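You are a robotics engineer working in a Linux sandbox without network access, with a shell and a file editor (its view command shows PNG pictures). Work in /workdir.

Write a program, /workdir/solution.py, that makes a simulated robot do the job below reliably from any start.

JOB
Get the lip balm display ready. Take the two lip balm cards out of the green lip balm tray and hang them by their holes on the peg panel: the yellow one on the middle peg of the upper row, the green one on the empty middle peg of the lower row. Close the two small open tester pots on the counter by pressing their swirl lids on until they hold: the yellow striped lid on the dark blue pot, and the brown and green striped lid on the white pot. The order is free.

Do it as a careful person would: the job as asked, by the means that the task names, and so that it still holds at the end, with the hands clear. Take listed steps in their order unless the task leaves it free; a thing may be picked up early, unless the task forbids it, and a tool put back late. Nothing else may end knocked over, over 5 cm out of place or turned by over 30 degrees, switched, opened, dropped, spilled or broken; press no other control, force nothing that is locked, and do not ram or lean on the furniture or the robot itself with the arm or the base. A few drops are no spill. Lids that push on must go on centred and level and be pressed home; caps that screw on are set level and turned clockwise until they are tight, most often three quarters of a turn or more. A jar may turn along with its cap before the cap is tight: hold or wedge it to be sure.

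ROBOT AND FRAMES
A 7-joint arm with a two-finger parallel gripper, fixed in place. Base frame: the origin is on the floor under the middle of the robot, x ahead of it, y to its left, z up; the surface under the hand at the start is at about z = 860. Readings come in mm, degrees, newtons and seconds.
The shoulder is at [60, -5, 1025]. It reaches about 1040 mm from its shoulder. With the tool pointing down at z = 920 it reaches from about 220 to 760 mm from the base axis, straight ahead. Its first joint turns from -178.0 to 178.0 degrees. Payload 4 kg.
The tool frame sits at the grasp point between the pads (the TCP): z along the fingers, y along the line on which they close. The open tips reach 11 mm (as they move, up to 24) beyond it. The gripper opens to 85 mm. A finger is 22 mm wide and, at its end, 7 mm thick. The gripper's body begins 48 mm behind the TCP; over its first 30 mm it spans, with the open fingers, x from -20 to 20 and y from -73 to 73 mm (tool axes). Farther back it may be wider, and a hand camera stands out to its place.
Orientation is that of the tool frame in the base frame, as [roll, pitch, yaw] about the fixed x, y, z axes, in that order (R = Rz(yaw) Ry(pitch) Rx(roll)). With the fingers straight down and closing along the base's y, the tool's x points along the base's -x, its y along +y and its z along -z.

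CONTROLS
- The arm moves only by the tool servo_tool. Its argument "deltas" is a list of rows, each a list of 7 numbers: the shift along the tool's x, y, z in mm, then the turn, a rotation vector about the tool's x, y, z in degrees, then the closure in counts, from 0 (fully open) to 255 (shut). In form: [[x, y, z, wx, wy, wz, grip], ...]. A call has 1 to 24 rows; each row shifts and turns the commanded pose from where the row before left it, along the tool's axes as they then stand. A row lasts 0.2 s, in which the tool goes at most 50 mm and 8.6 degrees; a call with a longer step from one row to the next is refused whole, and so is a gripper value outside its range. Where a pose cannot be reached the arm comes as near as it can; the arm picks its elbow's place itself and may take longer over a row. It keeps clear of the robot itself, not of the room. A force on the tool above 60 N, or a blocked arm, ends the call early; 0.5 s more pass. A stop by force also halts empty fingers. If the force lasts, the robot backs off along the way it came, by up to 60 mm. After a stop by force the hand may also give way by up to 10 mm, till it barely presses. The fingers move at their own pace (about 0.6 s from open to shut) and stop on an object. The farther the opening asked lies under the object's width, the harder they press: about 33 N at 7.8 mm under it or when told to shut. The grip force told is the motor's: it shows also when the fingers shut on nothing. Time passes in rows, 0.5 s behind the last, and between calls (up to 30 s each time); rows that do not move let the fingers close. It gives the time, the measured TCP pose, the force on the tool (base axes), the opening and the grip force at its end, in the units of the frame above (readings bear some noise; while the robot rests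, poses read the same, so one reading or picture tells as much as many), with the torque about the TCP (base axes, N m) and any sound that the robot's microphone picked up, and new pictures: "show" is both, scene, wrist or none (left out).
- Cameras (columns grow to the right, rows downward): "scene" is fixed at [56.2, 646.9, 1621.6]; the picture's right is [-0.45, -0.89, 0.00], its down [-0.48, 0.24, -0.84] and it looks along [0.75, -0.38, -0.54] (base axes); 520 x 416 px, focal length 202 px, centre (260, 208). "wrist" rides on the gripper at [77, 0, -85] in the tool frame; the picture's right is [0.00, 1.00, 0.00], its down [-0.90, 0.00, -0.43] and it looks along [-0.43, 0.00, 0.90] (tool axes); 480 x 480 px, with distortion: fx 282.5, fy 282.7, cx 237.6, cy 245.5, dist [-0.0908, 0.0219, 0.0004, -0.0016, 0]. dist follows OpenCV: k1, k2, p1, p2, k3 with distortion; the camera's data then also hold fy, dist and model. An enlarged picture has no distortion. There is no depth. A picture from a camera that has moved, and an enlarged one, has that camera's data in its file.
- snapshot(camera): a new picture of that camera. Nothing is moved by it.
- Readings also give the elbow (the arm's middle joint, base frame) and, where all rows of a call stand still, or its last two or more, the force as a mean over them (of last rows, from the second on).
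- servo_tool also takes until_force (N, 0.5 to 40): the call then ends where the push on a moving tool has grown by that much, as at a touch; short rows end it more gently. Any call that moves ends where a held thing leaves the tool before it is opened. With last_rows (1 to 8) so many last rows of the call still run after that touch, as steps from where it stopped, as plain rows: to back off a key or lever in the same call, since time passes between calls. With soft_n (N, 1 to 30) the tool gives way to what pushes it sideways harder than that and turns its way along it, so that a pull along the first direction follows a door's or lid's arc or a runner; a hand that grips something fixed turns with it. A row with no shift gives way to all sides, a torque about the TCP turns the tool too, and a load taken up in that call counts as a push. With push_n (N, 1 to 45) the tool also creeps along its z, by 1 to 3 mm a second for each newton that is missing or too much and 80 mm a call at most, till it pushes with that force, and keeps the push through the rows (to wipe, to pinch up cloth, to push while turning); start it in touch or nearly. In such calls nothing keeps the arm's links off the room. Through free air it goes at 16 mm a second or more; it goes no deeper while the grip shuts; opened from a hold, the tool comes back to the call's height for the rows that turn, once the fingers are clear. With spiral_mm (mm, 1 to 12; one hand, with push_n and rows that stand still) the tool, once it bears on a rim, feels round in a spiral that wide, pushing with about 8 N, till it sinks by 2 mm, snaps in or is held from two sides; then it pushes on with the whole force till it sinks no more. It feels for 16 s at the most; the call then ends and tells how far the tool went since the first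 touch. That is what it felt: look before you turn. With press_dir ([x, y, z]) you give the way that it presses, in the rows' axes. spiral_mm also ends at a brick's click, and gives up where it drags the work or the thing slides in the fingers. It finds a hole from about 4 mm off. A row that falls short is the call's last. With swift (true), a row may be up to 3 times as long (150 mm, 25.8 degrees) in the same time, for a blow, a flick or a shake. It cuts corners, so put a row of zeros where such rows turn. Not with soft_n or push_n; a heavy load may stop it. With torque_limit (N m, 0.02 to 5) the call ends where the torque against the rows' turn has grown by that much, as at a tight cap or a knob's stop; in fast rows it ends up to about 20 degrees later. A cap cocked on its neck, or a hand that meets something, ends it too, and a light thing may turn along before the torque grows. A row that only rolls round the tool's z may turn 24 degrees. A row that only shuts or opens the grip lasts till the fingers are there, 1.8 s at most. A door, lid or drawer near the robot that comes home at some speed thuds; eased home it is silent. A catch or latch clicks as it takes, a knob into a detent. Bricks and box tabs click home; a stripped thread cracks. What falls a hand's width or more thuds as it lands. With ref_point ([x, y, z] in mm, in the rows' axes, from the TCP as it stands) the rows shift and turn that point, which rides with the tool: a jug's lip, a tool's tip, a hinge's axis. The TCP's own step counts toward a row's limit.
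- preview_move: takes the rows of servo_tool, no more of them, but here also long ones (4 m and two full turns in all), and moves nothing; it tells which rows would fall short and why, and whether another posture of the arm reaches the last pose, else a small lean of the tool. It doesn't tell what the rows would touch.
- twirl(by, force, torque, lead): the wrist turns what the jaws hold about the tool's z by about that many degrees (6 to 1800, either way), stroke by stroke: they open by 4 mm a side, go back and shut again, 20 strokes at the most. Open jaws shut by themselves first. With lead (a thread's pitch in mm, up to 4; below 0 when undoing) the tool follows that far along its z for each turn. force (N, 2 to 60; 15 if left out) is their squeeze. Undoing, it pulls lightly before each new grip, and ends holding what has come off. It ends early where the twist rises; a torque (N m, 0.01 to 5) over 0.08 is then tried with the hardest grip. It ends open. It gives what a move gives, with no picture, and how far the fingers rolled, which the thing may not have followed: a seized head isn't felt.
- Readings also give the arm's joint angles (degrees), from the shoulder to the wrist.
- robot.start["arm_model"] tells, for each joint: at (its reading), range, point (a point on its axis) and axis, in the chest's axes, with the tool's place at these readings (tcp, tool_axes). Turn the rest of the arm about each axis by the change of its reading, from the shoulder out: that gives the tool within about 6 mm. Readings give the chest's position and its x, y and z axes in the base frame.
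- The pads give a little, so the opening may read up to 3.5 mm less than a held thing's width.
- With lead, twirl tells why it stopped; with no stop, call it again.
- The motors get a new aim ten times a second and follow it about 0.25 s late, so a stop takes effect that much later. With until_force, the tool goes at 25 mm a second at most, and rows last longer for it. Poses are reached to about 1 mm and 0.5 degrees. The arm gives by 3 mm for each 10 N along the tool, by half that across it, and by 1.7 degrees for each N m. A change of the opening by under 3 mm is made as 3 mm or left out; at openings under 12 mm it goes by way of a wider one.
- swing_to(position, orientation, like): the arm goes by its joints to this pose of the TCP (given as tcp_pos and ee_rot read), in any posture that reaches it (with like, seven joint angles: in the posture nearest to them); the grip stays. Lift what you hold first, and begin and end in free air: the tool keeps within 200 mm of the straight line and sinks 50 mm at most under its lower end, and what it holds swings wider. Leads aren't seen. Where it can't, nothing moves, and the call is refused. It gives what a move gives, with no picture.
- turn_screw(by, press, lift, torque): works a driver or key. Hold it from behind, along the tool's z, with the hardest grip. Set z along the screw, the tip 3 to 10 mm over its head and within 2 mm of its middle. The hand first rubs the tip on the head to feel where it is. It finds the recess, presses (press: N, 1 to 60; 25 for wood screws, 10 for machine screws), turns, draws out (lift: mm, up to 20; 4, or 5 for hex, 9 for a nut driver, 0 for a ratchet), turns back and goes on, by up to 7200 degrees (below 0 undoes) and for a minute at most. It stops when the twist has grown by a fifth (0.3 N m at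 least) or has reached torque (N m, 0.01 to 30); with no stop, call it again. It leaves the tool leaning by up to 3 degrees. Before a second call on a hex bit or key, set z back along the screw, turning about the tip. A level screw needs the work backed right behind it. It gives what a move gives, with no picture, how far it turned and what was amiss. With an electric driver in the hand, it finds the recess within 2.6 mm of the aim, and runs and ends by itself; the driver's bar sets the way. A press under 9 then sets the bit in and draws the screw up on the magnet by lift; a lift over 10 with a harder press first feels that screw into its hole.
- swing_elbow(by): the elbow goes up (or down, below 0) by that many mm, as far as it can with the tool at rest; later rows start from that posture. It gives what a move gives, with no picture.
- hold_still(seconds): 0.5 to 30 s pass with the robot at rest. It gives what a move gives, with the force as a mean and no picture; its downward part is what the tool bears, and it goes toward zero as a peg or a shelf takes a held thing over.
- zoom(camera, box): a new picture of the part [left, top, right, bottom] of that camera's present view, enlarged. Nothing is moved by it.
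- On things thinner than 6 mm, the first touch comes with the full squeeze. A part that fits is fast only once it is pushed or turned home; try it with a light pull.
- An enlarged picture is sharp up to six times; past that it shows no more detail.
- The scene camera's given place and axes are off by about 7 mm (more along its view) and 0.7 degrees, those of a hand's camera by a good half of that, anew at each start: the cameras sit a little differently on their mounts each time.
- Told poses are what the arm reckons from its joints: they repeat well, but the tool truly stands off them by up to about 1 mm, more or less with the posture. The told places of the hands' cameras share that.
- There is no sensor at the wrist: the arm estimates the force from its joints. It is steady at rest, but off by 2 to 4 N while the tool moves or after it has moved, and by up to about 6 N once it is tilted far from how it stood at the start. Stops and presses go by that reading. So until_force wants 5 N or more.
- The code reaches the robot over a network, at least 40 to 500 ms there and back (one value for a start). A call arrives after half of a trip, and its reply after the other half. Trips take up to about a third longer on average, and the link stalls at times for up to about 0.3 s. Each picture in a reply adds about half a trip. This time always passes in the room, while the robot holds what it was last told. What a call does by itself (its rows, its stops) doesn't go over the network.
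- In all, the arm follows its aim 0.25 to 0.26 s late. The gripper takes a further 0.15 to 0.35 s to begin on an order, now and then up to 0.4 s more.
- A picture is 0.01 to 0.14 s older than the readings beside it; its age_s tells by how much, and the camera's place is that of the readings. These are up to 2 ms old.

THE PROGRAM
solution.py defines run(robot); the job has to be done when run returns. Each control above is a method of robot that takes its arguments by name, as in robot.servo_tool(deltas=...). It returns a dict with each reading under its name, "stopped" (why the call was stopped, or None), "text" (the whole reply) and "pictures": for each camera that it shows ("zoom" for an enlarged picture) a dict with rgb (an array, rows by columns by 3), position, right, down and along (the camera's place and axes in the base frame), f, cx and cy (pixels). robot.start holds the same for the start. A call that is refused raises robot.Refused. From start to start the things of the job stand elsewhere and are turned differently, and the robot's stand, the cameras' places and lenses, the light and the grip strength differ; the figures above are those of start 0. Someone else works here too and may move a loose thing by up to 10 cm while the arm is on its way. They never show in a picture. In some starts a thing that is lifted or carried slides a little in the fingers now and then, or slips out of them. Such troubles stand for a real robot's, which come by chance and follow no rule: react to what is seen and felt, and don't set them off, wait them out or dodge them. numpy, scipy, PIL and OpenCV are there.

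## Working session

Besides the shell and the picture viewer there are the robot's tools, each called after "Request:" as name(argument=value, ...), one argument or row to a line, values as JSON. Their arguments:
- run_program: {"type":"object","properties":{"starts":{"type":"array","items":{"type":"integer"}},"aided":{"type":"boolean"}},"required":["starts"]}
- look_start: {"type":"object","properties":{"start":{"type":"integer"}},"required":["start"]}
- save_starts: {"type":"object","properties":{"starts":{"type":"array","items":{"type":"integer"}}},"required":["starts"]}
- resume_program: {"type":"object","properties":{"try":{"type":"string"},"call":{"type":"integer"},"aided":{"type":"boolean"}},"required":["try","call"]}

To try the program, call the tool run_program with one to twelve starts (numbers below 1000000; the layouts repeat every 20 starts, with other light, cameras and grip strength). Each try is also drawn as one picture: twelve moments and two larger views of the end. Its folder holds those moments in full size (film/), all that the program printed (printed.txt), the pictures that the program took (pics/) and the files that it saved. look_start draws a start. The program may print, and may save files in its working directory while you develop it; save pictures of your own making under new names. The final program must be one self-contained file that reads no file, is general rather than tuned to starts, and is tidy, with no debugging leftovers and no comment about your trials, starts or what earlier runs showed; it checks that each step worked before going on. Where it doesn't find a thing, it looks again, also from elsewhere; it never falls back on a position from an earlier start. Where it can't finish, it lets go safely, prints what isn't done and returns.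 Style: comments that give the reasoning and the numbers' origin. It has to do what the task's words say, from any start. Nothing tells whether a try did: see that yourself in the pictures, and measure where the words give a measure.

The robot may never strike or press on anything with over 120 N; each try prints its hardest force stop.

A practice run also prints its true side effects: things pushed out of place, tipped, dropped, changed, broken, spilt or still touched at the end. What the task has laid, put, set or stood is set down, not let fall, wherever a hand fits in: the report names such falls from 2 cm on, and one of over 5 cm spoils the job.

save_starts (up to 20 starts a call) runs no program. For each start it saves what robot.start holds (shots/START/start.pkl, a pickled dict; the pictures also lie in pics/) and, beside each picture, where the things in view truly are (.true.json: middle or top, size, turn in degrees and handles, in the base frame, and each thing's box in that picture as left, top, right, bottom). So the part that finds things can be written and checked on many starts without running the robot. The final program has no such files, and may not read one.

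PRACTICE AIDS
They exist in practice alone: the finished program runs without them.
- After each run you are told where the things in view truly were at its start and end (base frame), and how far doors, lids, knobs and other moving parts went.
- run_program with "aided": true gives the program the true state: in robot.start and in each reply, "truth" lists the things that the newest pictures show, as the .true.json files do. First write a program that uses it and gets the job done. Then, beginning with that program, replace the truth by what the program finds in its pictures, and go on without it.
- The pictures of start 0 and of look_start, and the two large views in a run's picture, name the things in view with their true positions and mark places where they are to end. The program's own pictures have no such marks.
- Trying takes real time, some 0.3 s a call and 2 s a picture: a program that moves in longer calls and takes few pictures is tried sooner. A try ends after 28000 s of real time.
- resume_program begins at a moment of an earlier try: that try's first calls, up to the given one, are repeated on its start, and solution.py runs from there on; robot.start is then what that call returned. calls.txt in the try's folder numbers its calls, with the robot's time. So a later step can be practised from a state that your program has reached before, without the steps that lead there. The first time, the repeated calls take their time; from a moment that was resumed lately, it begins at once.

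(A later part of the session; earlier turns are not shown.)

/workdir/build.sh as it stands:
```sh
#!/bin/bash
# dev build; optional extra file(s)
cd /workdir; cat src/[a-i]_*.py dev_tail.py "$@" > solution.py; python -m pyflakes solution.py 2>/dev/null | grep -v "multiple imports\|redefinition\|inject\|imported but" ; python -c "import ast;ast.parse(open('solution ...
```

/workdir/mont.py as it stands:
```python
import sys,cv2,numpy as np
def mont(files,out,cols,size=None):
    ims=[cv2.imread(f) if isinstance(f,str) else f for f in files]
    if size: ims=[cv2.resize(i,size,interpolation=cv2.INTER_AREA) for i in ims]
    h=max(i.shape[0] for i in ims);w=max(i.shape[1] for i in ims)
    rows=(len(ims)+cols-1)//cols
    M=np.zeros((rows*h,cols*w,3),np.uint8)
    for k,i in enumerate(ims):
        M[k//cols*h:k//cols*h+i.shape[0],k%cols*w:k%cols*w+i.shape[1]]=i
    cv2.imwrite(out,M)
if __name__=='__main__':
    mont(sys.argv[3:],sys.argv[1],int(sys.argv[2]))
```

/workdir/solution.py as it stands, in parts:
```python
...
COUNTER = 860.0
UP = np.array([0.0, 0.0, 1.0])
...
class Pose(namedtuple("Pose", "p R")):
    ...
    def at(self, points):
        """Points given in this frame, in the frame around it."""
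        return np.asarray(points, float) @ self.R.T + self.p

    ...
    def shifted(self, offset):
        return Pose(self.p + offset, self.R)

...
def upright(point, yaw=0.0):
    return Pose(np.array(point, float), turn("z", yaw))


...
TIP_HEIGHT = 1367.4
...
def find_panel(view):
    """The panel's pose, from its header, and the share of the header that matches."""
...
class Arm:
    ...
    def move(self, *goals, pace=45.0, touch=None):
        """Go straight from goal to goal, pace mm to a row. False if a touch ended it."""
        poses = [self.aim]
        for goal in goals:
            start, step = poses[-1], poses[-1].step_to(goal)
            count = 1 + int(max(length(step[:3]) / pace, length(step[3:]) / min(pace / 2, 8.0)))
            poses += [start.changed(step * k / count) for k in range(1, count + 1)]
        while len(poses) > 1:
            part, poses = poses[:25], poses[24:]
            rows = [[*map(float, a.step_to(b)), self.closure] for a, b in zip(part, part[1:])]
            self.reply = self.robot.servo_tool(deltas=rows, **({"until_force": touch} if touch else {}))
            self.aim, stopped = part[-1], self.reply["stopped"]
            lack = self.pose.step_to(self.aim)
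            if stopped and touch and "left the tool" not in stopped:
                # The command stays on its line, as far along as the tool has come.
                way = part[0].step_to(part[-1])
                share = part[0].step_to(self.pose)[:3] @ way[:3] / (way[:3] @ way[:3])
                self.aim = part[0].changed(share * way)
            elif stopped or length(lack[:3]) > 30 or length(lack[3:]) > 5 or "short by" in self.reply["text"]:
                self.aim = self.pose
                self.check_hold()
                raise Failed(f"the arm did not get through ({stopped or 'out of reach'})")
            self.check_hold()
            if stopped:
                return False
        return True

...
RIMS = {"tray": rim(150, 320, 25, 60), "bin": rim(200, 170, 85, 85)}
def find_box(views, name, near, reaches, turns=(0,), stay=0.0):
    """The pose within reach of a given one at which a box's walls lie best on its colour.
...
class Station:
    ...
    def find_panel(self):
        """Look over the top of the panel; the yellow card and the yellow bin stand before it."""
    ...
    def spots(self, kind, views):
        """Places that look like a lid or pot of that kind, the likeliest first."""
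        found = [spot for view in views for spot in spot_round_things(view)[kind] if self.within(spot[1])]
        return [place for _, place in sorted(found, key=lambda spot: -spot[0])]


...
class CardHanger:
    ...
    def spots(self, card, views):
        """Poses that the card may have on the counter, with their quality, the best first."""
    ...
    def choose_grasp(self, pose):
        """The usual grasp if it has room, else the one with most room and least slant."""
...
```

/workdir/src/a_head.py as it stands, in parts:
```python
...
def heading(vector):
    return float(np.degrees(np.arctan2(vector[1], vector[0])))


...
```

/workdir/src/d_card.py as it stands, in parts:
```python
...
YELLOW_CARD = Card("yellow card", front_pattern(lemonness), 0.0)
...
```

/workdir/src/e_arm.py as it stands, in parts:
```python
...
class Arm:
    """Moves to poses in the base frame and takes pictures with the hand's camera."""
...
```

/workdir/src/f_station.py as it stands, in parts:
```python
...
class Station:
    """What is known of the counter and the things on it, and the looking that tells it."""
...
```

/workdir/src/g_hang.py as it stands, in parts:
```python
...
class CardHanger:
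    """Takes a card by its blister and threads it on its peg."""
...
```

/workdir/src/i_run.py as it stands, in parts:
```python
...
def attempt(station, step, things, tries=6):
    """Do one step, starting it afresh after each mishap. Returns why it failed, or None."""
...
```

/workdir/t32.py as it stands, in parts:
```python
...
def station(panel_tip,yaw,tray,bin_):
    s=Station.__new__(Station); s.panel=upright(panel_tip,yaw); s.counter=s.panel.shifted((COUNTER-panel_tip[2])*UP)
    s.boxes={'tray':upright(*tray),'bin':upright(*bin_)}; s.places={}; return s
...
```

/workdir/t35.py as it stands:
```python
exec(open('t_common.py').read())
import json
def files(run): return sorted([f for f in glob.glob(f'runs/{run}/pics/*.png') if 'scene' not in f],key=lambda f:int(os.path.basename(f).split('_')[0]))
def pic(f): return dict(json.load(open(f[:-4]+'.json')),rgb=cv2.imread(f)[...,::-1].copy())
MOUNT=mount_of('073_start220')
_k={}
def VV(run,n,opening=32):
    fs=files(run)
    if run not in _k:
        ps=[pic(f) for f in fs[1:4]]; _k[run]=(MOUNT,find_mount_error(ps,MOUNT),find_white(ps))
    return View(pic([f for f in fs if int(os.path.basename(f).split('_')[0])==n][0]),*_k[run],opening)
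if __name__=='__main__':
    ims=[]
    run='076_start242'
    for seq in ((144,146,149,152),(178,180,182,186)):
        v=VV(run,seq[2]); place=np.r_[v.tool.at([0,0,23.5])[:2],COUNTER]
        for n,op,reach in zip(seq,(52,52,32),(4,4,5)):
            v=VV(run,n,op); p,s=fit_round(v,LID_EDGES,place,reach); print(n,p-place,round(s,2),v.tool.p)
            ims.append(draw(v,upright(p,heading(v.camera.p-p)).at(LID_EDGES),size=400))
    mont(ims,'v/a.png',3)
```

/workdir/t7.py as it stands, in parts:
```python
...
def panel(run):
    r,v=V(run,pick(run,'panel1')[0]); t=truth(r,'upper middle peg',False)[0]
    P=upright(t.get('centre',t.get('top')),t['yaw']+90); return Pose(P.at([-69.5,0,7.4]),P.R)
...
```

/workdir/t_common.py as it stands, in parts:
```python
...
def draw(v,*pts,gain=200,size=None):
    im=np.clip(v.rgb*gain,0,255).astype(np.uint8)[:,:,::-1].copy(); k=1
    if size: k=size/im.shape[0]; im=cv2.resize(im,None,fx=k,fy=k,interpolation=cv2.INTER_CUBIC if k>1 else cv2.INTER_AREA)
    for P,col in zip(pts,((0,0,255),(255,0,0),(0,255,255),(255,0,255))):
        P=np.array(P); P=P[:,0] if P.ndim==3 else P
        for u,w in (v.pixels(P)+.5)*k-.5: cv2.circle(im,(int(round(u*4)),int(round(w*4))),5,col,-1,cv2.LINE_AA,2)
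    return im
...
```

Request:
run_program(
  starts=[250,251,252,253,254,255,256,257,258,259],
)

```text
start 250: the program ran to its end; ended at 248 s after 152 calls; force stops 0; side effects: none; picture: runs/077_start250/film.png
truly, at the start (base frame, mm): lemon lip balm middle [434.0, 337.0, 880.0], turned -89.0 degrees; upper middle peg top [868.0, 160.0, 1360.0], turned -90.0 degrees; mint lip balm middle [434.0, 235.0, 880.0], turned -89.0 degrees; lower middle peg top [845.0, 160.0, 1180.0], turned -90.0 degrees; lemon lip balm tester middle [216.0, 285.0, 866.0], turned -167.0 degrees; mint lip balm tester middle [220.0, 167.0, 866.0], turned -5.0 degrees; price checker switch middle [456.0, -112.0, 899.0], turned to 12.0 degrees (shut -12.0, open 12.0); mint swirl lid middle [310.0, 0.0, 873.0], turned -90.0 degrees; void key middle [456.0, -190.0, 898.0], slid to -0.0 (shut 0.0, open 3.0); clear key middle [456.0, -250.0, 898.0], slid to -0.0 (shut 0.0, open 3.0); lip balm tray middle [434.0, 230.0, 890.0], turned -90.0 degrees; returns bin middle [664.0, 60.0, 902.0], turned -90.0 degrees
truly, at the end (base frame, mm): lemon lip balm middle [839.0, 160.0, 1307.0], turned -87.0 degrees; upper middle peg top [868.0, 160.0, 1360.0], turned -90.0 degrees; mint lip balm middle [840.0, 160.0, 1127.0], turned -90.0 degrees; lower middle peg top [845.0, 160.0, 1180.0], turned -90.0 degrees; mint lip balm tester middle [220.0, 167.0, 866.0], turned -5.0 degrees; price checker switch middle [456.0, -112.0, 899.0], turned to 12.0 degrees (shut -12.0, open 12.0); void key middle [456.0, -190.0, 898.0], slid to -0.0 (shut 0.0, open 3.0); returns bin middle [664.0, 60.0, 902.0], turned -90.0 degrees; clear key middle [456.0, -250.0, 898.0],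 slid to -0.0 (shut 0.0, open 3.0); lip balm tray middle [434.0, 230.0, 890.0], turned -90.0 degrees; mint lip balm middle [864.0, -60.0, 1307.0], turned -90.0 degrees; mint swirl lid middle [220.0, 167.0, 883.0], turned -44.0 degrees
truly, parts that move: price checker switch turns from -12 (shut) to 12 (open) degrees: 12 at the start, 12 to 12 on the way, 12 at the end; void key slides from 0 (shut) to 3 (open) mm: -0 at the start, -0 to -0 on the way, -0 at the end; clear key slides from 0 (shut) to 3 (open) mm: -0 at the start, -0 to -0 on the way, -0 at the end; label printer lid turns from 0 (shut) to 110 (open) degrees: -0 at the start, -0 to -0 on the way, -0 at the end; print key slides from 0 (shut) to 3 (open) mm: -0 at the start, -0 to -0 on the way, -0 at the end
Done: hang the yellow card.
Done: hang the green card.
Done: close the dark blue pot.
Done: close the white pot.

start 251: the program ran to its end; ended at 221 s after 153 calls; force stops 0; side effects: none; picture: runs/077_start251/film.png
truly, at the start (base frame, mm): lemon lip balm middle [527.0, 387.0, 880.0], turned -89.0 degrees; upper middle peg top [868.0, 210.0, 1360.0], turned -90.0 degrees; mint lip balm middle [527.0, 285.0, 880.0], turned -89.0 degrees; lower middle peg top [845.0, 210.0, 1180.0], turned -90.0 degrees; lemon lip balm tester middle [383.0, 398.0, 866.0], turned 70.0 degrees; mint lip balm tester middle [399.0, 114.0, 866.0], turned 42.0 degrees; price checker switch middle [456.0, -62.0, 899.0], turned to 12.0 degrees (shut -12.0, open 12.0); void key middle [456.0, -140.0, 898.0], slid to -0.0 (shut 0.0, open 3.0); mint swirl lid middle [310.0, 50.0, 873.0], turned -90.0 degrees; clear key middle [456.0, -200.0, 898.0], slid to -0.0 (shut 0.0, open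 3.0); lip balm tray middle [527.0, 280.0, 890.0], turned -90.0 degrees
truly, at the end (base frame, mm): lemon lip balm middle [829.0, 210.0, 1307.0], turned -90.0 degrees; upper middle peg top [868.0, 210.0, 1360.0], turned -90.0 degrees; mint lip balm middle [834.0, 211.0, 1127.0], turned -90.0 degrees; lower middle peg top [845.0, 210.0, 1180.0], turned -90.0 degrees; lemon lip balm tester middle [383.0, 398.0, 866.0], turned 70.0 degrees; mint lip balm tester middle [400.0, 114.0, 866.0], turned 42.0 degrees; price checker switch middle [456.0, -62.0, 899.0], turned to 12.0 degrees (shut -12.0, open 12.0); void key middle [456.0, -140.0, 898.0], slid to -0.0 (shut 0.0, open 3.0); mint swirl lid middle [400.0, 114.0, 883.0], turned -84.0 degrees; clear key middle [456.0, -200.0, 898.0], slid to -0.0 (shut 0.0, open 3.0); mint lip balm middle [864.0, -10.0, 1307.0], turned -90.0 degrees; lip balm tray middle [527.0, 280.0, 890.0], turned -90.0 degrees
truly, parts that move: price checker switch turns from -12 (shut) to 12 (open) degrees: 12 at the start, 12 to 12 on the way, 12 at the end; void key slides from 0 (shut) to 3 (open) mm: -0 at the start, -0 to -0 on the way, -0 at the end; clear key slides from 0 (shut) to 3 (open) mm: -0 at the start, -0 to -0 on the way, -0 at the end; label printer lid turns from 0 (shut) to 110 (open) degrees: -0 at the start, -0 to -0 on the way, -0 at the end; print key slides from 0 (shut) to 3 (open) mm: -0 at the start, -0 to -0 on the way, -0 at the end
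Done: hang the yellow card.
Done: hang the green card.
Done: close the dark blue pot.
Done: close the white pot.

start 252: the program ran to its end; ended at 323 s after 209 calls; force stops 0; side effects: none; picture: runs/077_start252/film.png
truly, at the start (base frame, mm): lemon lip balm middle [549.0, -72.0, 880.0], turned -134.0 degrees; upper middle peg top [727.0, -501.0, 1360.0], turned -135.0 degrees; mint lip balm middle [477.0, -144.0, 880.0], turned -134.0 degrees; lower middle peg top [711.0, -484.0, 1180.0], turned -135.0 degrees; lemon lip balm tester middle [320.0, -3.0, 866.0], turned 19.0 degrees; mint lip balm tester middle [294.0, -71.0, 866.0], turned 55.0 degrees; lemon swirl lid middle [488.0, 49.0, 873.0], turned -135.0 degrees; lip balm tray middle [473.0, -148.0, 890.0], turned -135.0 degrees; mint swirl lid middle [219.0, -219.0, 873.0], turned -135.0 degrees
truly, at the end (base frame, mm): lemon lip balm middle [701.0, -474.0, 1307.0], turned -135.0 degrees; upper middle peg top [727.0, -501.0, 1360.0], turned -135.0 degrees; mint lip balm middle [704.0, -478.0, 1127.0], turned -135.0 degrees; lower middle peg top [711.0, -484.0, 1180.0], turned -135.0 degrees; lemon lip balm tester middle [320.0, -3.0, 866.0], turned 21.0 degrees; mint lip balm tester middle [294.0, -71.0, 866.0], turned 54.0 degrees; lemon swirl lid middle [320.0, -3.0, 883.0], turned -110.0 degrees; lip balm tray middle [473.0, -148.0, 890.0], turned -135.0 degrees; mint swirl lid middle [294.0, -71.0, 883.0], turned -81.0 degrees
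truly, parts that move: price checker switch turns from -12 (shut) to 12 (open) degrees: 12 at the start, 12 to 12 on the way, 12 at the end; void key slides from 0 (shut) to 3 (open) mm: -0 at the start, -0 to -0 on the way, -0 at the end; clear key slides from 0 (shut) to 3 (open) mm: -0 at the start, -0 to -0 on the way, -0 at the end
Done: hang the yellow card.
green card: it slipped out of the fingers
Done: hang the green card.
Done: close the dark blue pot.
brown and green lid: it slipped out of the fingers
brown and green lid: it slipped out of the fingers
Done: close the white pot.

start 253: the program ran to its end; ended at 255 s after 145 calls; force stops 0; side effects: none; picture: runs/077_start253/film.png
truly, at the start (base frame, mm): lemon lip balm middle [578.0, 287.0, 880.0], turned -89.0 degrees; upper middle peg top [868.0, 110.0, 1360.0], turned -90.0 degrees; mint lip balm middle [578.0, 185.0, 880.0], turned -89.0 degrees; lower middle peg top [845.0, 110.0, 1180.0], turned -90.0 degrees; lemon lip balm tester middle [200.0, 211.0, 866.0], turned -123.0 degrees; mint lip balm tester middle [216.0, 9.0, 866.0], turned 40.0 degrees; price checker switch middle [456.0, -162.0, 899.0], turned to 12.0 degrees (shut -12.0, open 12.0); void key middle [456.0, -240.0, 898.0], slid to -0.0 (shut 0.0, open 3.0); clear key middle [456.0, -300.0, 898.0], slid to -0.0 (shut 0.0, open 3.0); mint swirl lid middle [310.0, -50.0, 873.0], turned -90.0 degrees; lip balm tray middle [578.0, 180.0, 890.0], turned -90.0 degrees; mint lip balm middle [864.0, -110.0, 1307.0], turned -90.0 degrees; returns bin middle [808.0, 10.0, 902.0], turned -90.0 degrees
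truly, at the end (base frame, mm): lemon lip balm middle [831.0, 110.0, 1307.0], turned -90.0 degrees; upper middle peg top [868.0, 110.0, 1360.0], turned -90.0 degrees; mint lip balm middle [833.0, 110.0, 1127.0], turned -91.0 degrees; lower middle peg top [845.0, 110.0, 1180.0], turned -90.0 degrees; mint lip balm tester middle [217.0, 9.0, 866.0], turned 40.0 degrees; price checker switch middle [456.0, -162.0, 899.0], turned to 12.0 degrees (shut -12.0, open 12.0); void key middle [456.0, -240.0, 898.0], slid to -0.0 (shut 0.0, open 3.0); lip balm tray middle [578.0, 180.0, 890.0], turned -90.0 degrees; mint swirl lid middle [217.0, 9.0, 883.0], turned -78.0 degrees; clear key middle [456.0, -300.0, 898.0], slid to -0.0 (shut 0.0, open 3.0); mint lip balm middle [864.0, -110.0, 1307.0], turned -90.0 degrees
truly, parts that move: price checker switch turns from -12 (shut) to 12 (open) degrees: 12 at the start, 12 to 12 on the way, 12 at the end; void key slides from 0 (shut) to 3 (open) mm: -0 at the start, -0 to -0 on the way, -0 at the end; clear key slides from 0 (shut) to 3 (open) mm: -0 at the start, -0 to -0 on the way, -0 at the end
Done: hang the yellow card.
Done: hang the green card.
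Done: close the dark blue pot.
Done: close the white pot.

start 254: the program ran to its end; ended at 589 s after 236 calls; force stops 0; side effects: balm broken; picture: runs/077_start254/film.png
truly, at the start (base frame, mm): lemon lip balm middle [660.0, 337.0, 880.0], turned -89.0 degrees; upper middle peg top [918.0, 160.0, 1360.0], turned -90.0 degrees; mint lip balm middle [660.0, 235.0, 880.0], turned -89.0 degrees; lower middle peg top [895.0, 160.0, 1180.0], turned -90.0 degrees; lemon lip balm tester middle [301.0, 263.0, 866.0], turned 142.0 degrees; mint lip balm tester middle [379.0, 111.0, 866.0], turned -123.0 degrees; price checker switch middle [506.0, -112.0, 899.0], turned to 12.0 degrees (shut -12.0, open 12.0); void key middle [506.0, -190.0, 898.0], slid to -0.0 (shut 0.0, open 3.0); clear key middle [506.0, -250.0, 898.0], slid to -0.0 (shut 0.0, open 3.0); mint swirl lid middle [360.0, 0.0, 873.0], turned -90.0 degrees; lip balm tray middle [660.0, 230.0, 890.0], turned -90.0 degrees
truly, at the end (base frame, mm): lemon lip balm middle [661.0, 340.0, 880.0], turned -90.0 degrees; upper middle peg top [918.0, 160.0, 1360.0], turned -90.0 degrees; mint lip balm middle [888.0, 160.0, 1127.0], turned -92.0 degrees; lower middle peg top [895.0, 160.0, 1180.0], turned -90.0 degrees; lemon lip balm tester middle [300.0, 263.0, 866.0], turned 142.0 degrees; mint lip balm tester middle [378.0, 113.0, 866.0], turned -123.0 degrees; price checker switch middle [506.0, -112.0, 899.0], turned to 12.0 degrees (shut -12.0, open 12.0); mint swirl lid middle [378.0, 113.0, 883.0], turned -71.0 degrees; void key middle [506.0, -190.0, 898.0], slid to -0.0 (shut 0.0, open 3.0); clear key middle [506.0, -250.0, 898.0], slid to -0.0 (shut 0.0,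 open 3.0); lemon swirl lid middle [300.0, 263.0, 883.0], turned -94.0 degrees
truly, parts that move: price checker switch turns from -12 (shut) to 12 (open) degrees: 12 at the start, 12 to 12 on the way, 12 at the end; void key slides from 0 (shut) to 3 (open) mm: -0 at the start, -0 to -0 on the way, -0 at the end; clear key slides from 0 (shut) to 3 (open) mm: -0 at the start, -0 to -0 on the way, -0 at the end; print key slides from 0 (shut) to 3 (open) mm: -0 at the start, -0 to -0 on the way, -0 at the end; second stock chest drawer slides from 0 (shut) to 615 (open) mm: 0 at the start, 0 to 0 on the way, 0 at the end
yellow card: it slipped out of the fingers
yellow card: it slipped out of the fingers
yellow card: it was not where it had been seen
yellow card: it was not where it had been seen
yellow card: it was not where it had been seen
yellow card: it was not where it had been seen
Not done: hang the yellow card (it was not where it had been seen).
Done: hang the green card.
Done: close the dark blue pot.
Done: close the white pot.

start 255: the program ran to its end; ended at 311 s after 202 calls; force stops 0; side effects: none; picture: runs/077_start255/film.png
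truly, at the start (base frame, mm): lemon lip balm middle [430.0, 337.0, 880.0], turned -89.0 degrees; upper middle peg top [868.0, 160.0, 1360.0], turned -90.0 degrees; mint lip balm middle [430.0, 235.0, 880.0], turned -89.0 degrees; lower middle peg top [845.0, 160.0, 1180.0], turned -90.0 degrees; lemon lip balm tester middle [288.0, 225.0, 866.0], turned -114.0 degrees; mint lip balm tester middle [313.0, 83.0, 866.0], turned -154.0 degrees; price checker switch middle [456.0, -112.0, 899.0], turned to 12.0 degrees (shut -12.0, open 12.0); mint swirl lid middle [310.0, 0.0, 873.0], turned -90.0 degrees; void key middle [456.0, -190.0, 898.0], slid to -0.0 (shut 0.0, open 3.0); clear key middle [456.0, -250.0, 898.0], slid to -0.0 (shut 0.0, open 3.0); lip balm tray middle [430.0, 230.0, 890.0], turned -90.0 degrees; returns bin middle [660.0, 60.0, 902.0], turned -90.0 degrees
truly, at the end (base frame, mm): lemon lip balm middle [833.0, 159.0, 1307.0], turned -89.0 degrees; upper middle peg top [868.0, 160.0, 1360.0], turned -90.0 degrees; mint lip balm middle [833.0, 160.0, 1127.0], turned -90.0 degrees; lower middle peg top [845.0, 160.0, 1180.0], turned -90.0 degrees; lemon lip balm tester middle [287.0, 225.0, 866.0], turned -113.0 degrees; mint lip balm tester middle [314.0, 84.0, 866.0], turned -154.0 degrees; price checker switch middle [456.0, -112.0, 899.0], turned to 12.0 degrees (shut -12.0, open 12.0); void key middle [456.0, -190.0, 898.0], slid to -0.0 (shut 0.0, open 3.0); mint swirl lid middle [314.0, 84.0, 883.0], turned -57.0 degrees; returns bin middle [660.0, 60.0, 902.0], turned -90.0 degrees; clear key middle [456.0, -250.0, 898.0], slid to -0.0 (shut 0.0, open 3.0); lip balm tray middle [430.0, 230.0, 890.0], turned -90.0 degrees; mint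 lip balm middle [864.0, -60.0, 1307.0], turned -90.0 degrees; lemon swirl lid middle [287.0, 225.0, 883.0], turned -62.0 degrees
truly, parts that move: price checker switch turns from -12 (shut) to 12 (open) degrees: 12 at the start, 12 to 12 on the way, 12 at the end; void key slides from 0 (shut) to 3 (open) mm: -0 at the start, -0 to -0 on the way, -0 at the end; clear key slides from 0 (shut) to 3 (open) mm: -0 at the start, -0 to -0 on the way, -0 at the end; label printer lid turns from 0 (shut) to 110 (open) degrees: -0 at the start, -0 to -0 on the way, -0 at the end; print key slides from 0 (shut) to 3 (open) mm: -0 at the start, -0 to -0 on the way, -0 at the end; top stock chest drawer slides from 0 (shut) to 615 (open) mm: 0 at the start, 0 to 0 on the way, 0 at the end; second stock chest drawer slides from 0 (shut) to 615 (open) mm: 0 at the start, 0 to 0 on the way, 0 at the end; third stock chest drawer slides from 0 (shut) to 615 (open) mm: 0 at the start, 0 to 0 on the way, 0 at the end
Done: hang the yellow card.
green card: it slipped out of the fingers
Done: hang the green card.
yellow lid: it slipped out of the fingers
Done: close the dark blue pot.
Done: close the white pot.

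start 256: the program ran to its end; ended at 233 s after 158 calls; force stops 0; side effects: none; picture: runs/077_start256/film.png
truly, at the start (base frame, mm): lemon lip balm middle [567.0, 337.0, 880.0], turned -89.0 degrees; upper middle peg top [918.0, 160.0, 1360.0], turned -90.0 degrees; mint lip balm middle [567.0, 235.0, 880.0], turned -89.0 degrees; lower middle peg top [895.0, 160.0, 1180.0], turned -90.0 degrees; lemon lip balm tester middle [434.0, 253.0, 866.0], turned -163.0 degrees; mint lip balm tester middle [395.0, 64.0, 866.0], turned -61.0 degrees; price checker switch middle [506.0, -112.0, 899.0], turned to 12.0 degrees (shut -12.0, open 12.0); void key middle [506.0, -190.0, 898.0], slid to -0.0 (shut 0.0, open 3.0); clear key middle [506.0, -250.0, 898.0], slid to -0.0 (shut 0.0, open 3.0); mint swirl lid middle [360.0, 0.0, 873.0], turned -90.0 degrees; lip balm tray middle [567.0, 230.0, 890.0], turned -90.0 degrees; returns bin middle [797.0, 60.0, 902.0], turned -90.0 degrees
truly, at the end (base frame, mm): lemon lip balm middle [879.0, 160.0, 1307.0], turned -91.0 degrees; upper middle peg top [918.0, 160.0, 1360.0], turned -90.0 degrees; mint lip balm middle [879.0, 160.0, 1127.0], turned -91.0 degrees; lower middle peg top [895.0, 160.0, 1180.0], turned -90.0 degrees; lemon lip balm tester middle [434.0, 253.0, 866.0], turned -163.0 degrees; mint lip balm tester middle [395.0, 64.0, 866.0], turned -61.0 degrees; price checker switch middle [506.0, -112.0, 899.0], turned to 12.0 degrees (shut -12.0, open 12.0); mint swirl lid middle [395.0, 64.0, 883.0], turned -64.0 degrees; void key middle [506.0, -190.0, 898.0], slid to -0.0 (shut 0.0, open 3.0); clear key middle [506.0, -250.0, 898.0], slid to -0.0 (shut 0.0, open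 3.0); lemon swirl lid middle [434.0, 253.0, 883.0], turned -107.0 degrees; lip balm tray middle [567.0, 230.0, 890.0], turned -90.0 degrees
truly, parts that move: price checker switch turns from -12 (shut) to 12 (open) degrees: 12 at the start, 12 to 12 on the way, 12 at the end; void key slides from 0 (shut) to 3 (open) mm: -0 at the start, -0 to -0 on the way, -0 at the end; clear key slides from 0 (shut) to 3 (open) mm: -0 at the start, -0 to -0 on the way, -0 at the end; print key slides from 0 (shut) to 3 (open) mm: -0 at the start, -0 to -0 on the way, -0 at the end; top stock chest drawer slides from 0 (shut) to 615 (open) mm: 0 at the start, 0 to 0 on the way, 0 at the end; second stock chest drawer slides from 0 (shut) to 615 (open) mm: 0 at the start, 0 to 0 on the way, 0 at the end; third stock chest drawer slides from 0 (shut) to 615 (open) mm: 0 at the start, 0 to 0 on the way, 0 at the end; left counter cupboard door turns from 0 (shut) to 108 (open) degrees: 0 at the start, 0 to 0 on the way, 0 at the end
Done: hang the yellow card.
Done: hang the green card.
Done: close the dark blue pot.
Done: close the white pot.

start 257: the program ran to its end; ended at 222 s after 145 calls; force stops 0; side effects: none; picture: runs/077_start257/film.png
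truly, at the start (base frame, mm): lemon lip balm middle [540.0, 320.0, 880.0], turned -89.0 degrees; upper middle peg top [918.0, 110.0, 1360.0], turned -90.0 degrees; mint lip balm middle [540.0, 218.0, 880.0], turned -89.0 degrees; lower middle peg top [895.0, 110.0, 1180.0], turned -90.0 degrees; lemon lip balm tester middle [284.0, 219.0, 866.0], turned 121.0 degrees; mint lip balm tester middle [360.0, 30.0, 866.0], turned -88.0 degrees; price checker switch middle [506.0, -162.0, 899.0], turned to 12.0 degrees (shut -12.0, open 12.0); void key middle [506.0, -240.0, 898.0], slid to -0.0 (shut 0.0, open 3.0); mint swirl lid middle [360.0, -50.0, 873.0], turned -90.0 degrees; clear key middle [506.0, -300.0, 898.0], slid to -0.0 (shut 0.0, open 3.0); returns bin middle [770.0, 43.0, 902.0], turned -90.0 degrees; lip balm tray middle [540.0, 213.0, 890.0], turned -90.0 degrees
truly, at the end (base frame, mm): lemon lip balm middle [876.0, 110.0, 1307.0], turned -89.0 degrees; upper middle peg top [918.0, 110.0, 1360.0], turned -90.0 degrees; mint lip balm middle [882.0, 110.0, 1127.0], turned -89.0 degrees; lower middle peg top [895.0, 110.0, 1180.0], turned -90.0 degrees; lemon lip balm tester middle [285.0, 219.0, 866.0], turned 121.0 degrees; mint lip balm tester middle [360.0, 30.0, 866.0], turned -87.0 degrees; mint swirl lid middle [360.0, 30.0, 883.0], turned -118.0 degrees; price checker switch middle [506.0, -162.0, 899.0], turned to 12.0 degrees (shut -12.0, open 12.0); void key middle [506.0, -240.0, 898.0], slid to -0.0 (shut 0.0, open 3.0); lip balm tray middle [540.0, 213.0, 890.0], turned -90.0 degrees; lemon swirl lid middle [285.0, 219.0, 883.0], turned -92.0 degrees; clear key middle [506.0, -300.0, 898.0], slid to -0.0 (shut 0.0, open 3.0); returns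 bin middle [770.0, 43.0, 902.0], turned -90.0 degrees
truly, parts that move: price checker switch turns from -12 (shut) to 12 (open) degrees: 12 at the start, 12 to 12 on the way, 12 at the end; void key slides from 0 (shut) to 3 (open) mm: -0 at the start, -0 to -0 on the way, -0 at the end; clear key slides from 0 (shut) to 3 (open) mm: -0 at the start, -0 to -0 on the way, -0 at the end; top stock chest drawer slides from 0 (shut) to 615 (open) mm: 0 at the start, 0 to 0 on the way, 0 at the end; second stock chest drawer slides from 0 (shut) to 615 (open) mm: 0 at the start, 0 to 0 on the way, 0 at the end; left counter cupboard door turns from 0 (shut) to 108 (open) degrees: 0 at the start, 0 to 0 on the way, 0 at the end
Done: hang the yellow card.
Done: hang the green card.
Done: close the dark blue pot.
Done: close the white pot.

start 258: the program ran to its end; ended at 410 s after 230 calls; force stops 0; side effects: none; picture: runs/077_start258/film.png
truly, at the start (base frame, mm): lemon lip balm middle [649.0, 387.0, 880.0], turned -89.0 degrees; upper middle peg top [918.0, 210.0, 1360.0], turned -90.0 degrees; mint lip balm middle [649.0, 285.0, 880.0], turned -89.0 degrees; lower middle peg top [895.0, 210.0, 1180.0], turned -90.0 degrees; lemon lip balm tester middle [466.0, 361.0, 866.0], turned 179.0 degrees; mint lip balm tester middle [426.0, 95.0, 866.0], turned 44.0 degrees; price checker switch middle [506.0, -62.0, 899.0], turned to 12.0 degrees (shut -12.0, open 12.0); mint swirl lid middle [360.0, 50.0, 873.0], turned -90.0 degrees; void key middle [506.0, -140.0, 898.0], slid to -0.0 (shut 0.0, open 3.0); clear key middle [506.0, -200.0, 898.0], slid to -0.0 (shut 0.0, open 3.0)
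truly, at the end (base frame, mm): lemon lip balm middle [879.0, 210.0, 1307.0], turned -90.0 degrees; upper middle peg top [918.0, 210.0, 1360.0], turned -90.0 degrees; mint lip balm middle [880.0, 210.0, 1127.0], turned -90.0 degrees; lower middle peg top [895.0, 210.0, 1180.0], turned -90.0 degrees; lemon lip balm tester middle [466.0, 362.0, 866.0], turned 179.0 degrees; mint lip balm tester middle [427.0, 96.0, 866.0], turned 44.0 degrees; price checker switch middle [506.0, -62.0, 899.0], turned to 12.0 degrees (shut -12.0, open 12.0); void key middle [506.0, -140.0, 898.0], slid to -0.0 (shut 0.0, open 3.0); mint swirl lid middle [427.0, 96.0, 883.0], turned -89.0 degrees; clear key middle [506.0, -200.0, 898.0], slid to -0.0 (shut 0.0, open 3.0)
truly, parts that move: price checker switch turns from -12 (shut) to 12 (open) degrees: 12 at the start, 12 to 12 on the way, 12 at the end; void key slides from 0 (shut) to 3 (open) mm: -0 at the start, -0 to -0 on the way, -0 at the end; clear key slides from 0 (shut) to 3 (open) mm: -0 at the start, -0 to -0 on the way, -0 at the end; print key slides from 0 (shut) to 3 (open) mm: -0 at the start, -0 to -0 on the way, -0 at the end
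yellow card: it slipped out of the fingers
yellow card: it slipped out of the fingers
yellow card: it slipped out of the fingers
Done: hang the yellow card.
Done: hang the green card.
Done: close the dark blue pot.
Done: close the white pot.

start 259: the program ran to its end; ended at 273 s after 146 calls; force stops 0; side effects: none; picture: runs/077_start259/film.png
truly, at the start (base frame, mm): lemon lip balm middle [534.0, 287.0, 880.0], turned -89.0 degrees; upper middle peg top [868.0, 110.0, 1360.0], turned -90.0 degrees; mint lip balm middle [534.0, 185.0, 880.0], turned -89.0 degrees; lower middle peg top [845.0, 110.0, 1180.0], turned -90.0 degrees; lemon lip balm tester middle [381.0, 270.0, 866.0], turned 105.0 degrees; mint lip balm tester middle [308.0, 124.0, 866.0], turned 64.0 degrees; price checker switch middle [456.0, -162.0, 899.0], turned to 12.0 degrees (shut -12.0, open 12.0); void key middle [456.0, -240.0, 898.0], slid to -0.0 (shut 0.0, open 3.0); clear key middle [456.0, -300.0, 898.0], slid to -0.0 (shut 0.0, open 3.0); mint swirl lid middle [310.0, -50.0, 873.0], turned -90.0 degrees; lip balm tray middle [534.0, 180.0, 890.0], turned -90.0 degrees; returns bin middle [764.0, 10.0, 902.0], turned -90.0 degrees; mint lip balm middle [864.0, -110.0, 1307.0], turned -90.0 degrees
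truly, at the end (base frame, mm): lemon lip balm middle [832.0, 110.0, 1307.0], turned -90.0 degrees; upper middle peg top [868.0, 110.0, 1360.0], turned -90.0 degrees; mint lip balm middle [831.0, 110.0, 1127.0], turned -91.0 degrees; lower middle peg top [845.0, 110.0, 1180.0], turned -90.0 degrees; lemon lip balm tester middle [381.0, 269.0, 866.0], turned 104.0 degrees; mint lip balm tester middle [306.0, 123.0, 866.0], turned 64.0 degrees; price checker switch middle [456.0, -162.0, 899.0], turned to 12.0 degrees (shut -12.0, open 12.0); mint swirl lid middle [306.0, 123.0, 883.0], turned -50.0 degrees; lip balm tray middle [534.0, 180.0, 890.0], turned -90.0 degrees; void key middle [456.0, -240.0, 898.0], slid to -0.0 (shut 0.0, open 3.0); lemon swirl lid middle [381.0, 269.0, 883.0], turned -102.0 degrees; clear key middle [456.0, -300.0, 898.0], slid to -0.0 (shut 0.0, open 3.0); mint lip balm middle [864.0, -110.0, 1307.0], turned -90.0 degrees; returns bin middle [764.0, 10.0, 902.0], turned -90.0 degrees
truly, parts that move: price checker switch turns from -12 (shut) to 12 (open) degrees: 12 at the start, 12 to 12 on the way, 12 at the end; void key slides from 0 (shut) to 3 (open) mm: -0 at the start, -0 to -0 on the way, -0 at the end; clear key slides from 0 (shut) to 3 (open) mm: -0 at the start, -0 to -0 on the way, -0 at the end
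Done: hang the yellow card.
Done: hang the green card.
Done: close the dark blue pot.
Done: close the white pot.
```

```bash
cd /workdir; md5sum solution.py; ls runs/077_start254/pics | grep png | head -60 | sed 's/_wrist.png/w/; s/_zoom.png/z/' | tr '\n' ' '; echo; sed -n 18,62p runs/077_start254/calls.txt | sed 's/ s / /; s/servo_tool/sv/' | tr '\n' ';'; python - <<'E'
import glob,cv2,os
from mont import mont
fs=sorted(glob.glob('runs/077_start254/pics/*wrist.png'),key=lambda f:int(os.path.basename(f).split('_')[0]))[6:26]
ims=[]
for f in fs:
    im=cv2.resize(cv2.imread(f),(300,300),interpolation=cv2.INTER_AREA); cv2.putText(im,os.path.basename(f)[:-10],(4,290),0,.7,(0,0,255),2); ims.append(im)
mont(ims,'v/a.png',5)
E
```

```text
047bc6715e47517f888fef0934c48693  solution.py
000_scene.png 000w 004w 006w 009w 011w 014w 017z 019z 021z 024w 040w 043w 045w 048w 051w 075w 077w 080w 082w 086w 088w 090w 093w 096w 098w 102w 108w 110w 114w 120w 122w 126w 132w 134w 138w 143z 145z 147z 150w 154w 156w 162w 164w 168w 172w 173z 176w 177z 180z 182z 184z 187z 193z 198z 206z 217z 226w 227z 229w 
18 64.4 sv;19 64.5 snapshot;20 66.7 sv;21 69.6 sv;22 72.2 sv;23 73.1 sv;24 75.0 sv;25 77.0 sv;26 78.2 sv;27 79.3 sv;28 80.5 sv;29 81.3 swing_to;30 82.7 sv;31 85.0 sv;32 85.1 snapshot;33 87.5 sv;34 87.6 snapshot;35 90.7 sv;36 90.9 snapshot;37 93.5 sv;38 93.7 snapshot;39 116.1 sv;40 116.2 snapshot;41 118.2 sv;42 119.2 sv;43 121.8 sv;44 122.7 swing_to;45 126.2 sv;46 127.6 sv;47 130.4 sv;48 131.2 sv;49 132.4 sv;50 133.6 sv;51 134.8 sv;52 136.2 sv;53 137.0 swing_to;54 138.4 sv;55 139.4 sv;56 142.8 sv;57 143.7 swing_to;58 147.1 sv;59 149.0 sv;60 149.1 snapshot;61 151.6 sv;62 151.7 snapshot;
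```

View /workdir/v/a.png

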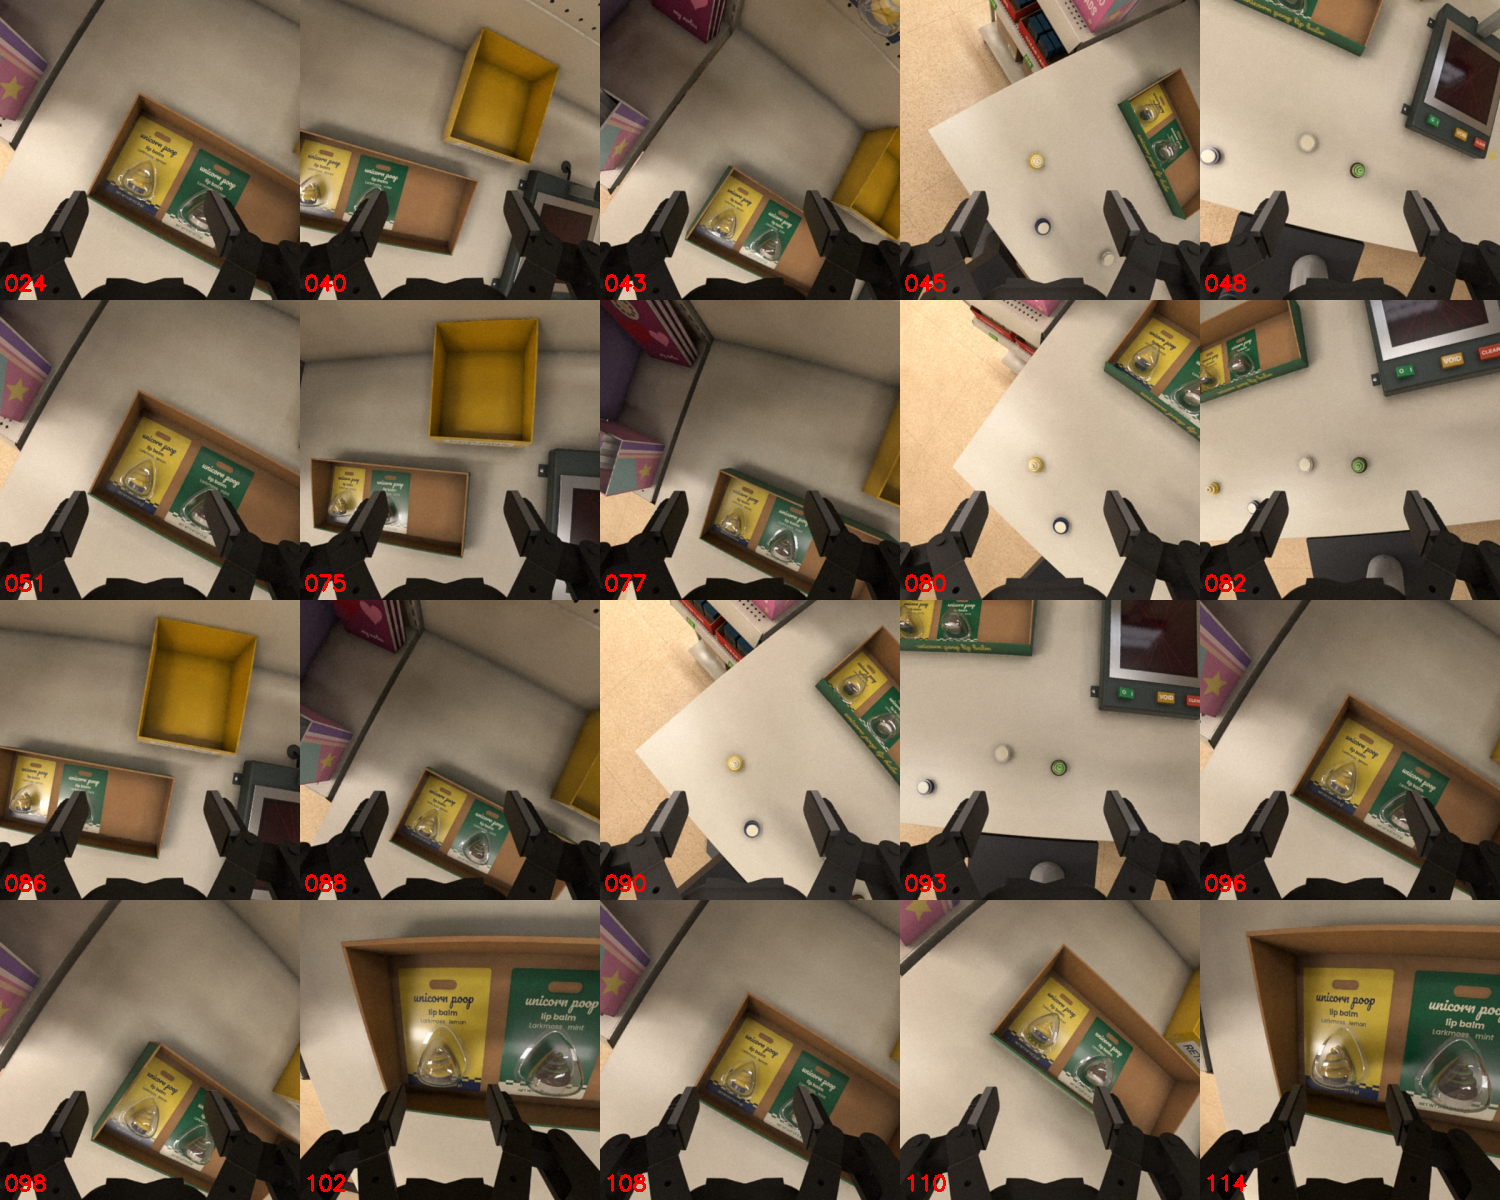

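```bash
cd /workdir && cat > x16.py <<'E'
def _run(robot):
    arm=Arm(robot); station=Station(arm); hanger=CardHanger(station)
    print('BOXES',[(p.p.round(1),round(heading(p.R[:,0]),1)) for p in station.boxes.values()])
    print('RESULT',attempt(station,hanger.hang,(YELLOW_CARD,),tries=3))
E
./build.sh x16.py
```

```text
(no output)
```

Request:
run_program(
  starts=[254],
)

```text
start 254: the program ran to its end; ended at 84 s after 36 calls; force stops 0; side effects: none; picture: runs/078_start254/film.png
truly, at the start (base frame, mm): lemon lip balm middle [660.0, 337.0, 880.0], turned -89.0 degrees; upper middle peg top [918.0, 160.0, 1360.0], turned -90.0 degrees; mint lip balm middle [660.0, 235.0, 880.0], turned -89.0 degrees; lower middle peg top [895.0, 160.0, 1180.0], turned -90.0 degrees; lemon lip balm tester middle [301.0, 263.0, 866.0], turned 142.0 degrees; mint lip balm tester middle [379.0, 111.0, 866.0], turned -123.0 degrees; price checker switch middle [506.0, -112.0, 899.0], turned to 12.0 degrees (shut -12.0, open 12.0); void key middle [506.0, -190.0, 898.0], slid to -0.0 (shut 0.0, open 3.0); clear key middle [506.0, -250.0, 898.0], slid to -0.0 (shut 0.0, open 3.0); mint swirl lid middle [360.0, 0.0, 873.0], turned -90.0 degrees; lip balm tray middle [660.0, 230.0, 890.0], turned -90.0 degrees
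truly, at the end (base frame, mm): lemon lip balm middle [886.0, 160.0, 1307.0], turned -91.0 degrees; upper middle peg top [918.0, 160.0, 1360.0], turned -90.0 degrees; mint lip balm middle [660.0, 235.0, 880.0], turned -89.0 degrees; lower middle peg top [895.0, 160.0, 1180.0], turned -90.0 degrees; lemon lip balm tester middle [301.0, 263.0, 866.0], turned 142.0 degrees; mint lip balm tester middle [379.0, 111.0, 866.0], turned -123.0 degrees; lemon lip balm middle [960.0, 160.0, 1307.0], turned -90.0 degrees; lemon lip balm middle [914.0, 380.0, 1307.0], turned -90.0 degrees; mint lip balm middle [914.0, -60.0, 1307.0], turned -90.0 degrees; lemon lip balm middle [960.0, 380.0, 1307.0], turned -90.0 degrees; mint lip balm middle [960.0, -60.0, 1307.0], turned -90.0 degrees; lemon lip balm middle [914.0, 380.0, 1127.0], turned -90.0 degrees; lemon lip balm middle [960.0, 380.0, 1127.0], turned -90.0 degrees
truly, parts that move: price checker switch turns from -12 (shut) to 12 (open) degrees: 12 at the start, 12 to 12 on the way, 12 at the end; void key slides from 0 (shut) to 3 (open) mm: -0 at the start, -0 to -0 on the way, -0 at the end; clear key slides from 0 (shut) to 3 (open) mm: -0 at the start, -0 to -0 on the way, -0 at the end; print key slides from 0 (shut) to 3 (open) mm: -0 at the start, -0 to -0 on the way, -0 at the end; second stock chest drawer slides from 0 (shut) to 615 (open) mm: 0 at the start, 0 to 0 on the way, 0 at the end
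BOXES [(array([657.5, 232.2, 860. ]), -1.6), (array([889.5,  65.2, 860. ]), -0.2)]
RESULT None
 calls 36 t 84.2
```

```bash
cd /workdir && cp old/final_077.py solution.py; grep "^ spot\|^ room\|^ grasp\|pick servo\|tighten" runs/078_start254/log.txt | cut -c1-150; cat > t41.py <<'E'
exec(open('t35.py').read().split("if __name__")[0])
def station_of(run):
    fs=files(run); N=[int(os.path.basename(f).split('_')[0]) for f in fs]
    s=Station.__new__(Station); s.views=[VV(run,n,85) for n in N[1:4]]
    k=[i for i,f in enumerate(fs) if 'zoom' in f][0]; over=VV(run,N[k-1],85)
    s.panel=find_panel(over)[0]; s.counter=s.panel.shifted((COUNTER-TIP_HEIGHT)*UP)
    s.boxes={name: find_box(s.views+[over],name,s.counter*upright(m),(190,125)) for name,m in (("tray",[-290,95,0]),("bin",[-90,-60,0]))}
    s.places={}; first=[N[i] for i in range(k,len(fs)) if 'wrist' in fs[i]][0]
    h=CardHanger.__new__(CardHanger); h.station=s
    return s,h,VV(run,first,85)
if __name__=='__main__':
    run='077_start254'; s,h,v=station_of(run); print([(p.p,heading(p.R[:,0])) for p in s.boxes.values()])
    pose=h.spots(YELLOW_CARD,[v])[0][0]; print(pose); g=h.choose_grasp(pose); print(g, (pose*g.pose))
    ims=[draw(w,s.boxes['tray'].at(RIMS['tray']),size=400) for w in s.views[1:]+[v]]
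    mont(ims,'v/a.png',3)
E
python t41.py
```

```text
 spot [660.  337.2 864. ] [ 1.  0. -0.] [ 0. -0.  1.] 0.74
 spot [735.2  86.  972.6] [ 0.6  0.1 -0.8] [0.8 0.1 0.6] 0.57
 spot [605.1 569.1 848.7] [-0.2  0.9  0.3] [-0.8  0.  -0.6] 0.58
 spot [659.4 337.5 862.9] [1. 0. 0.] [-0.  0.  1.] 0.96
 room 7.776720154029135
  20 pick servo t64.9 p[638.7, 323.5, 1009.9] r[-179.3, -27.3, 28.9] F[1.2, 3.6, -0.6] w61.3 g0.1 q[22, 33, -12, 76, 9, 45, -6]   
  23 pick servo t70.0 p[636.0, 336.6, 890.2] r[-180.0, 0.3, 0.8] F[0.0, 3.0, 0.2] w61.3 g0.0 q[29, 58, -4, 40, 3, 82, -31]   
  25 pick servo t71.0 p[636.2, 335.7, 886.3] r[-180.0, 0.3, 0.7] F[-1.1, 1.0, -0.8] w61.3 g0.0 q[29, 58, -4, 41, 3, 81, -31]   
  26 pick servo t72.3 p[635.3, 336.4, 887.0] r[-179.9, -0.1, 0.7] F[0.7, 1.1, -1.8] w46.5 g14.7 q[29, 58, -4, 42, 3, 80, -31]   
  27 pick servo t73.5 p[635.4, 336.1, 963.9] r[-179.8, 0.0, 0.8] F[-0.3, 2.8, -1.5] w45.9 g14.8 q[29, 57, -4, 30, 3, 93, -30]   
[(array([658.44, 232.56, 860.  ]), -1.8115958957998752), (array([887.17,  64.98, 860.  ]), -0.7945366964514565)]
 spot [660.36 337.34 863.41] [ 1.    0.02 -0.01] [0.01 0.02 1.  ] 0.97
Pose(p=array([660.36, 337.34, 863.41]), R=array([[ 1.  , -0.02,  0.01],
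       [ 0.02,  1.  ,  0.02],
       [-0.01, -0.02,  1.  ]]))
 room -inf
 grasp (0, 0, 15) 13.554840474331627
Grasp(pose=Pose(p=array([-24.  ,  -5.56,  31.44]), R=array([[ 1.  ,  0.  ,  0.  ],
       [ 0.  , -0.97,  0.26],
       [ 0.  , -0.26, -0.97]])), width=47) Pose(p=array([636.68, 331.92, 895.12]), R=array([[ 1.  ,  0.01, -0.01],
       [ 0.02, -0.97,  0.24],
       [-0.01, -0.24, -0.97]]))
```

View /workdir/v/a.png

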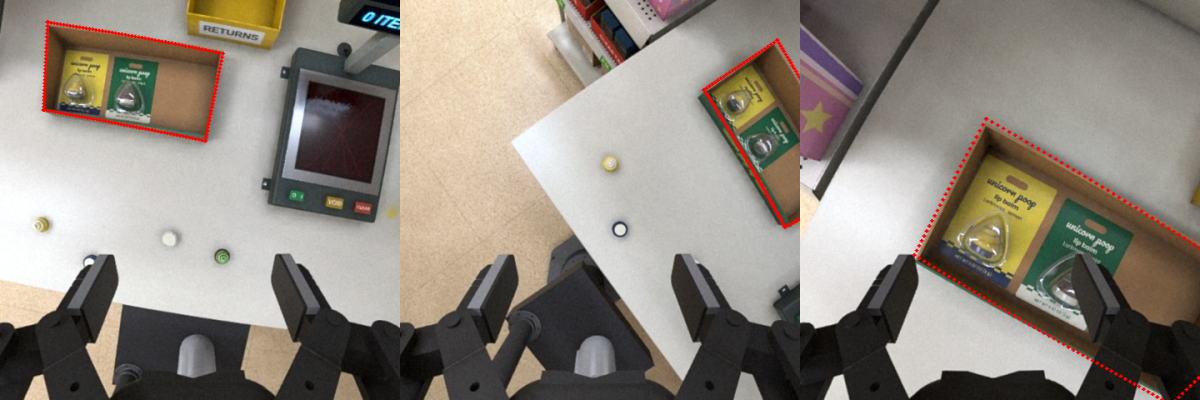

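```bash
cd /workdir && cat > solution.py <<'E'
def run(robot):
    r=robot.start
    print({k:r.get(k) for k in ('time_s','tcp_pos','ee_rot','ft_force','grip_width','gripper_force','stopped')})
E
```

```text
(no output)
```

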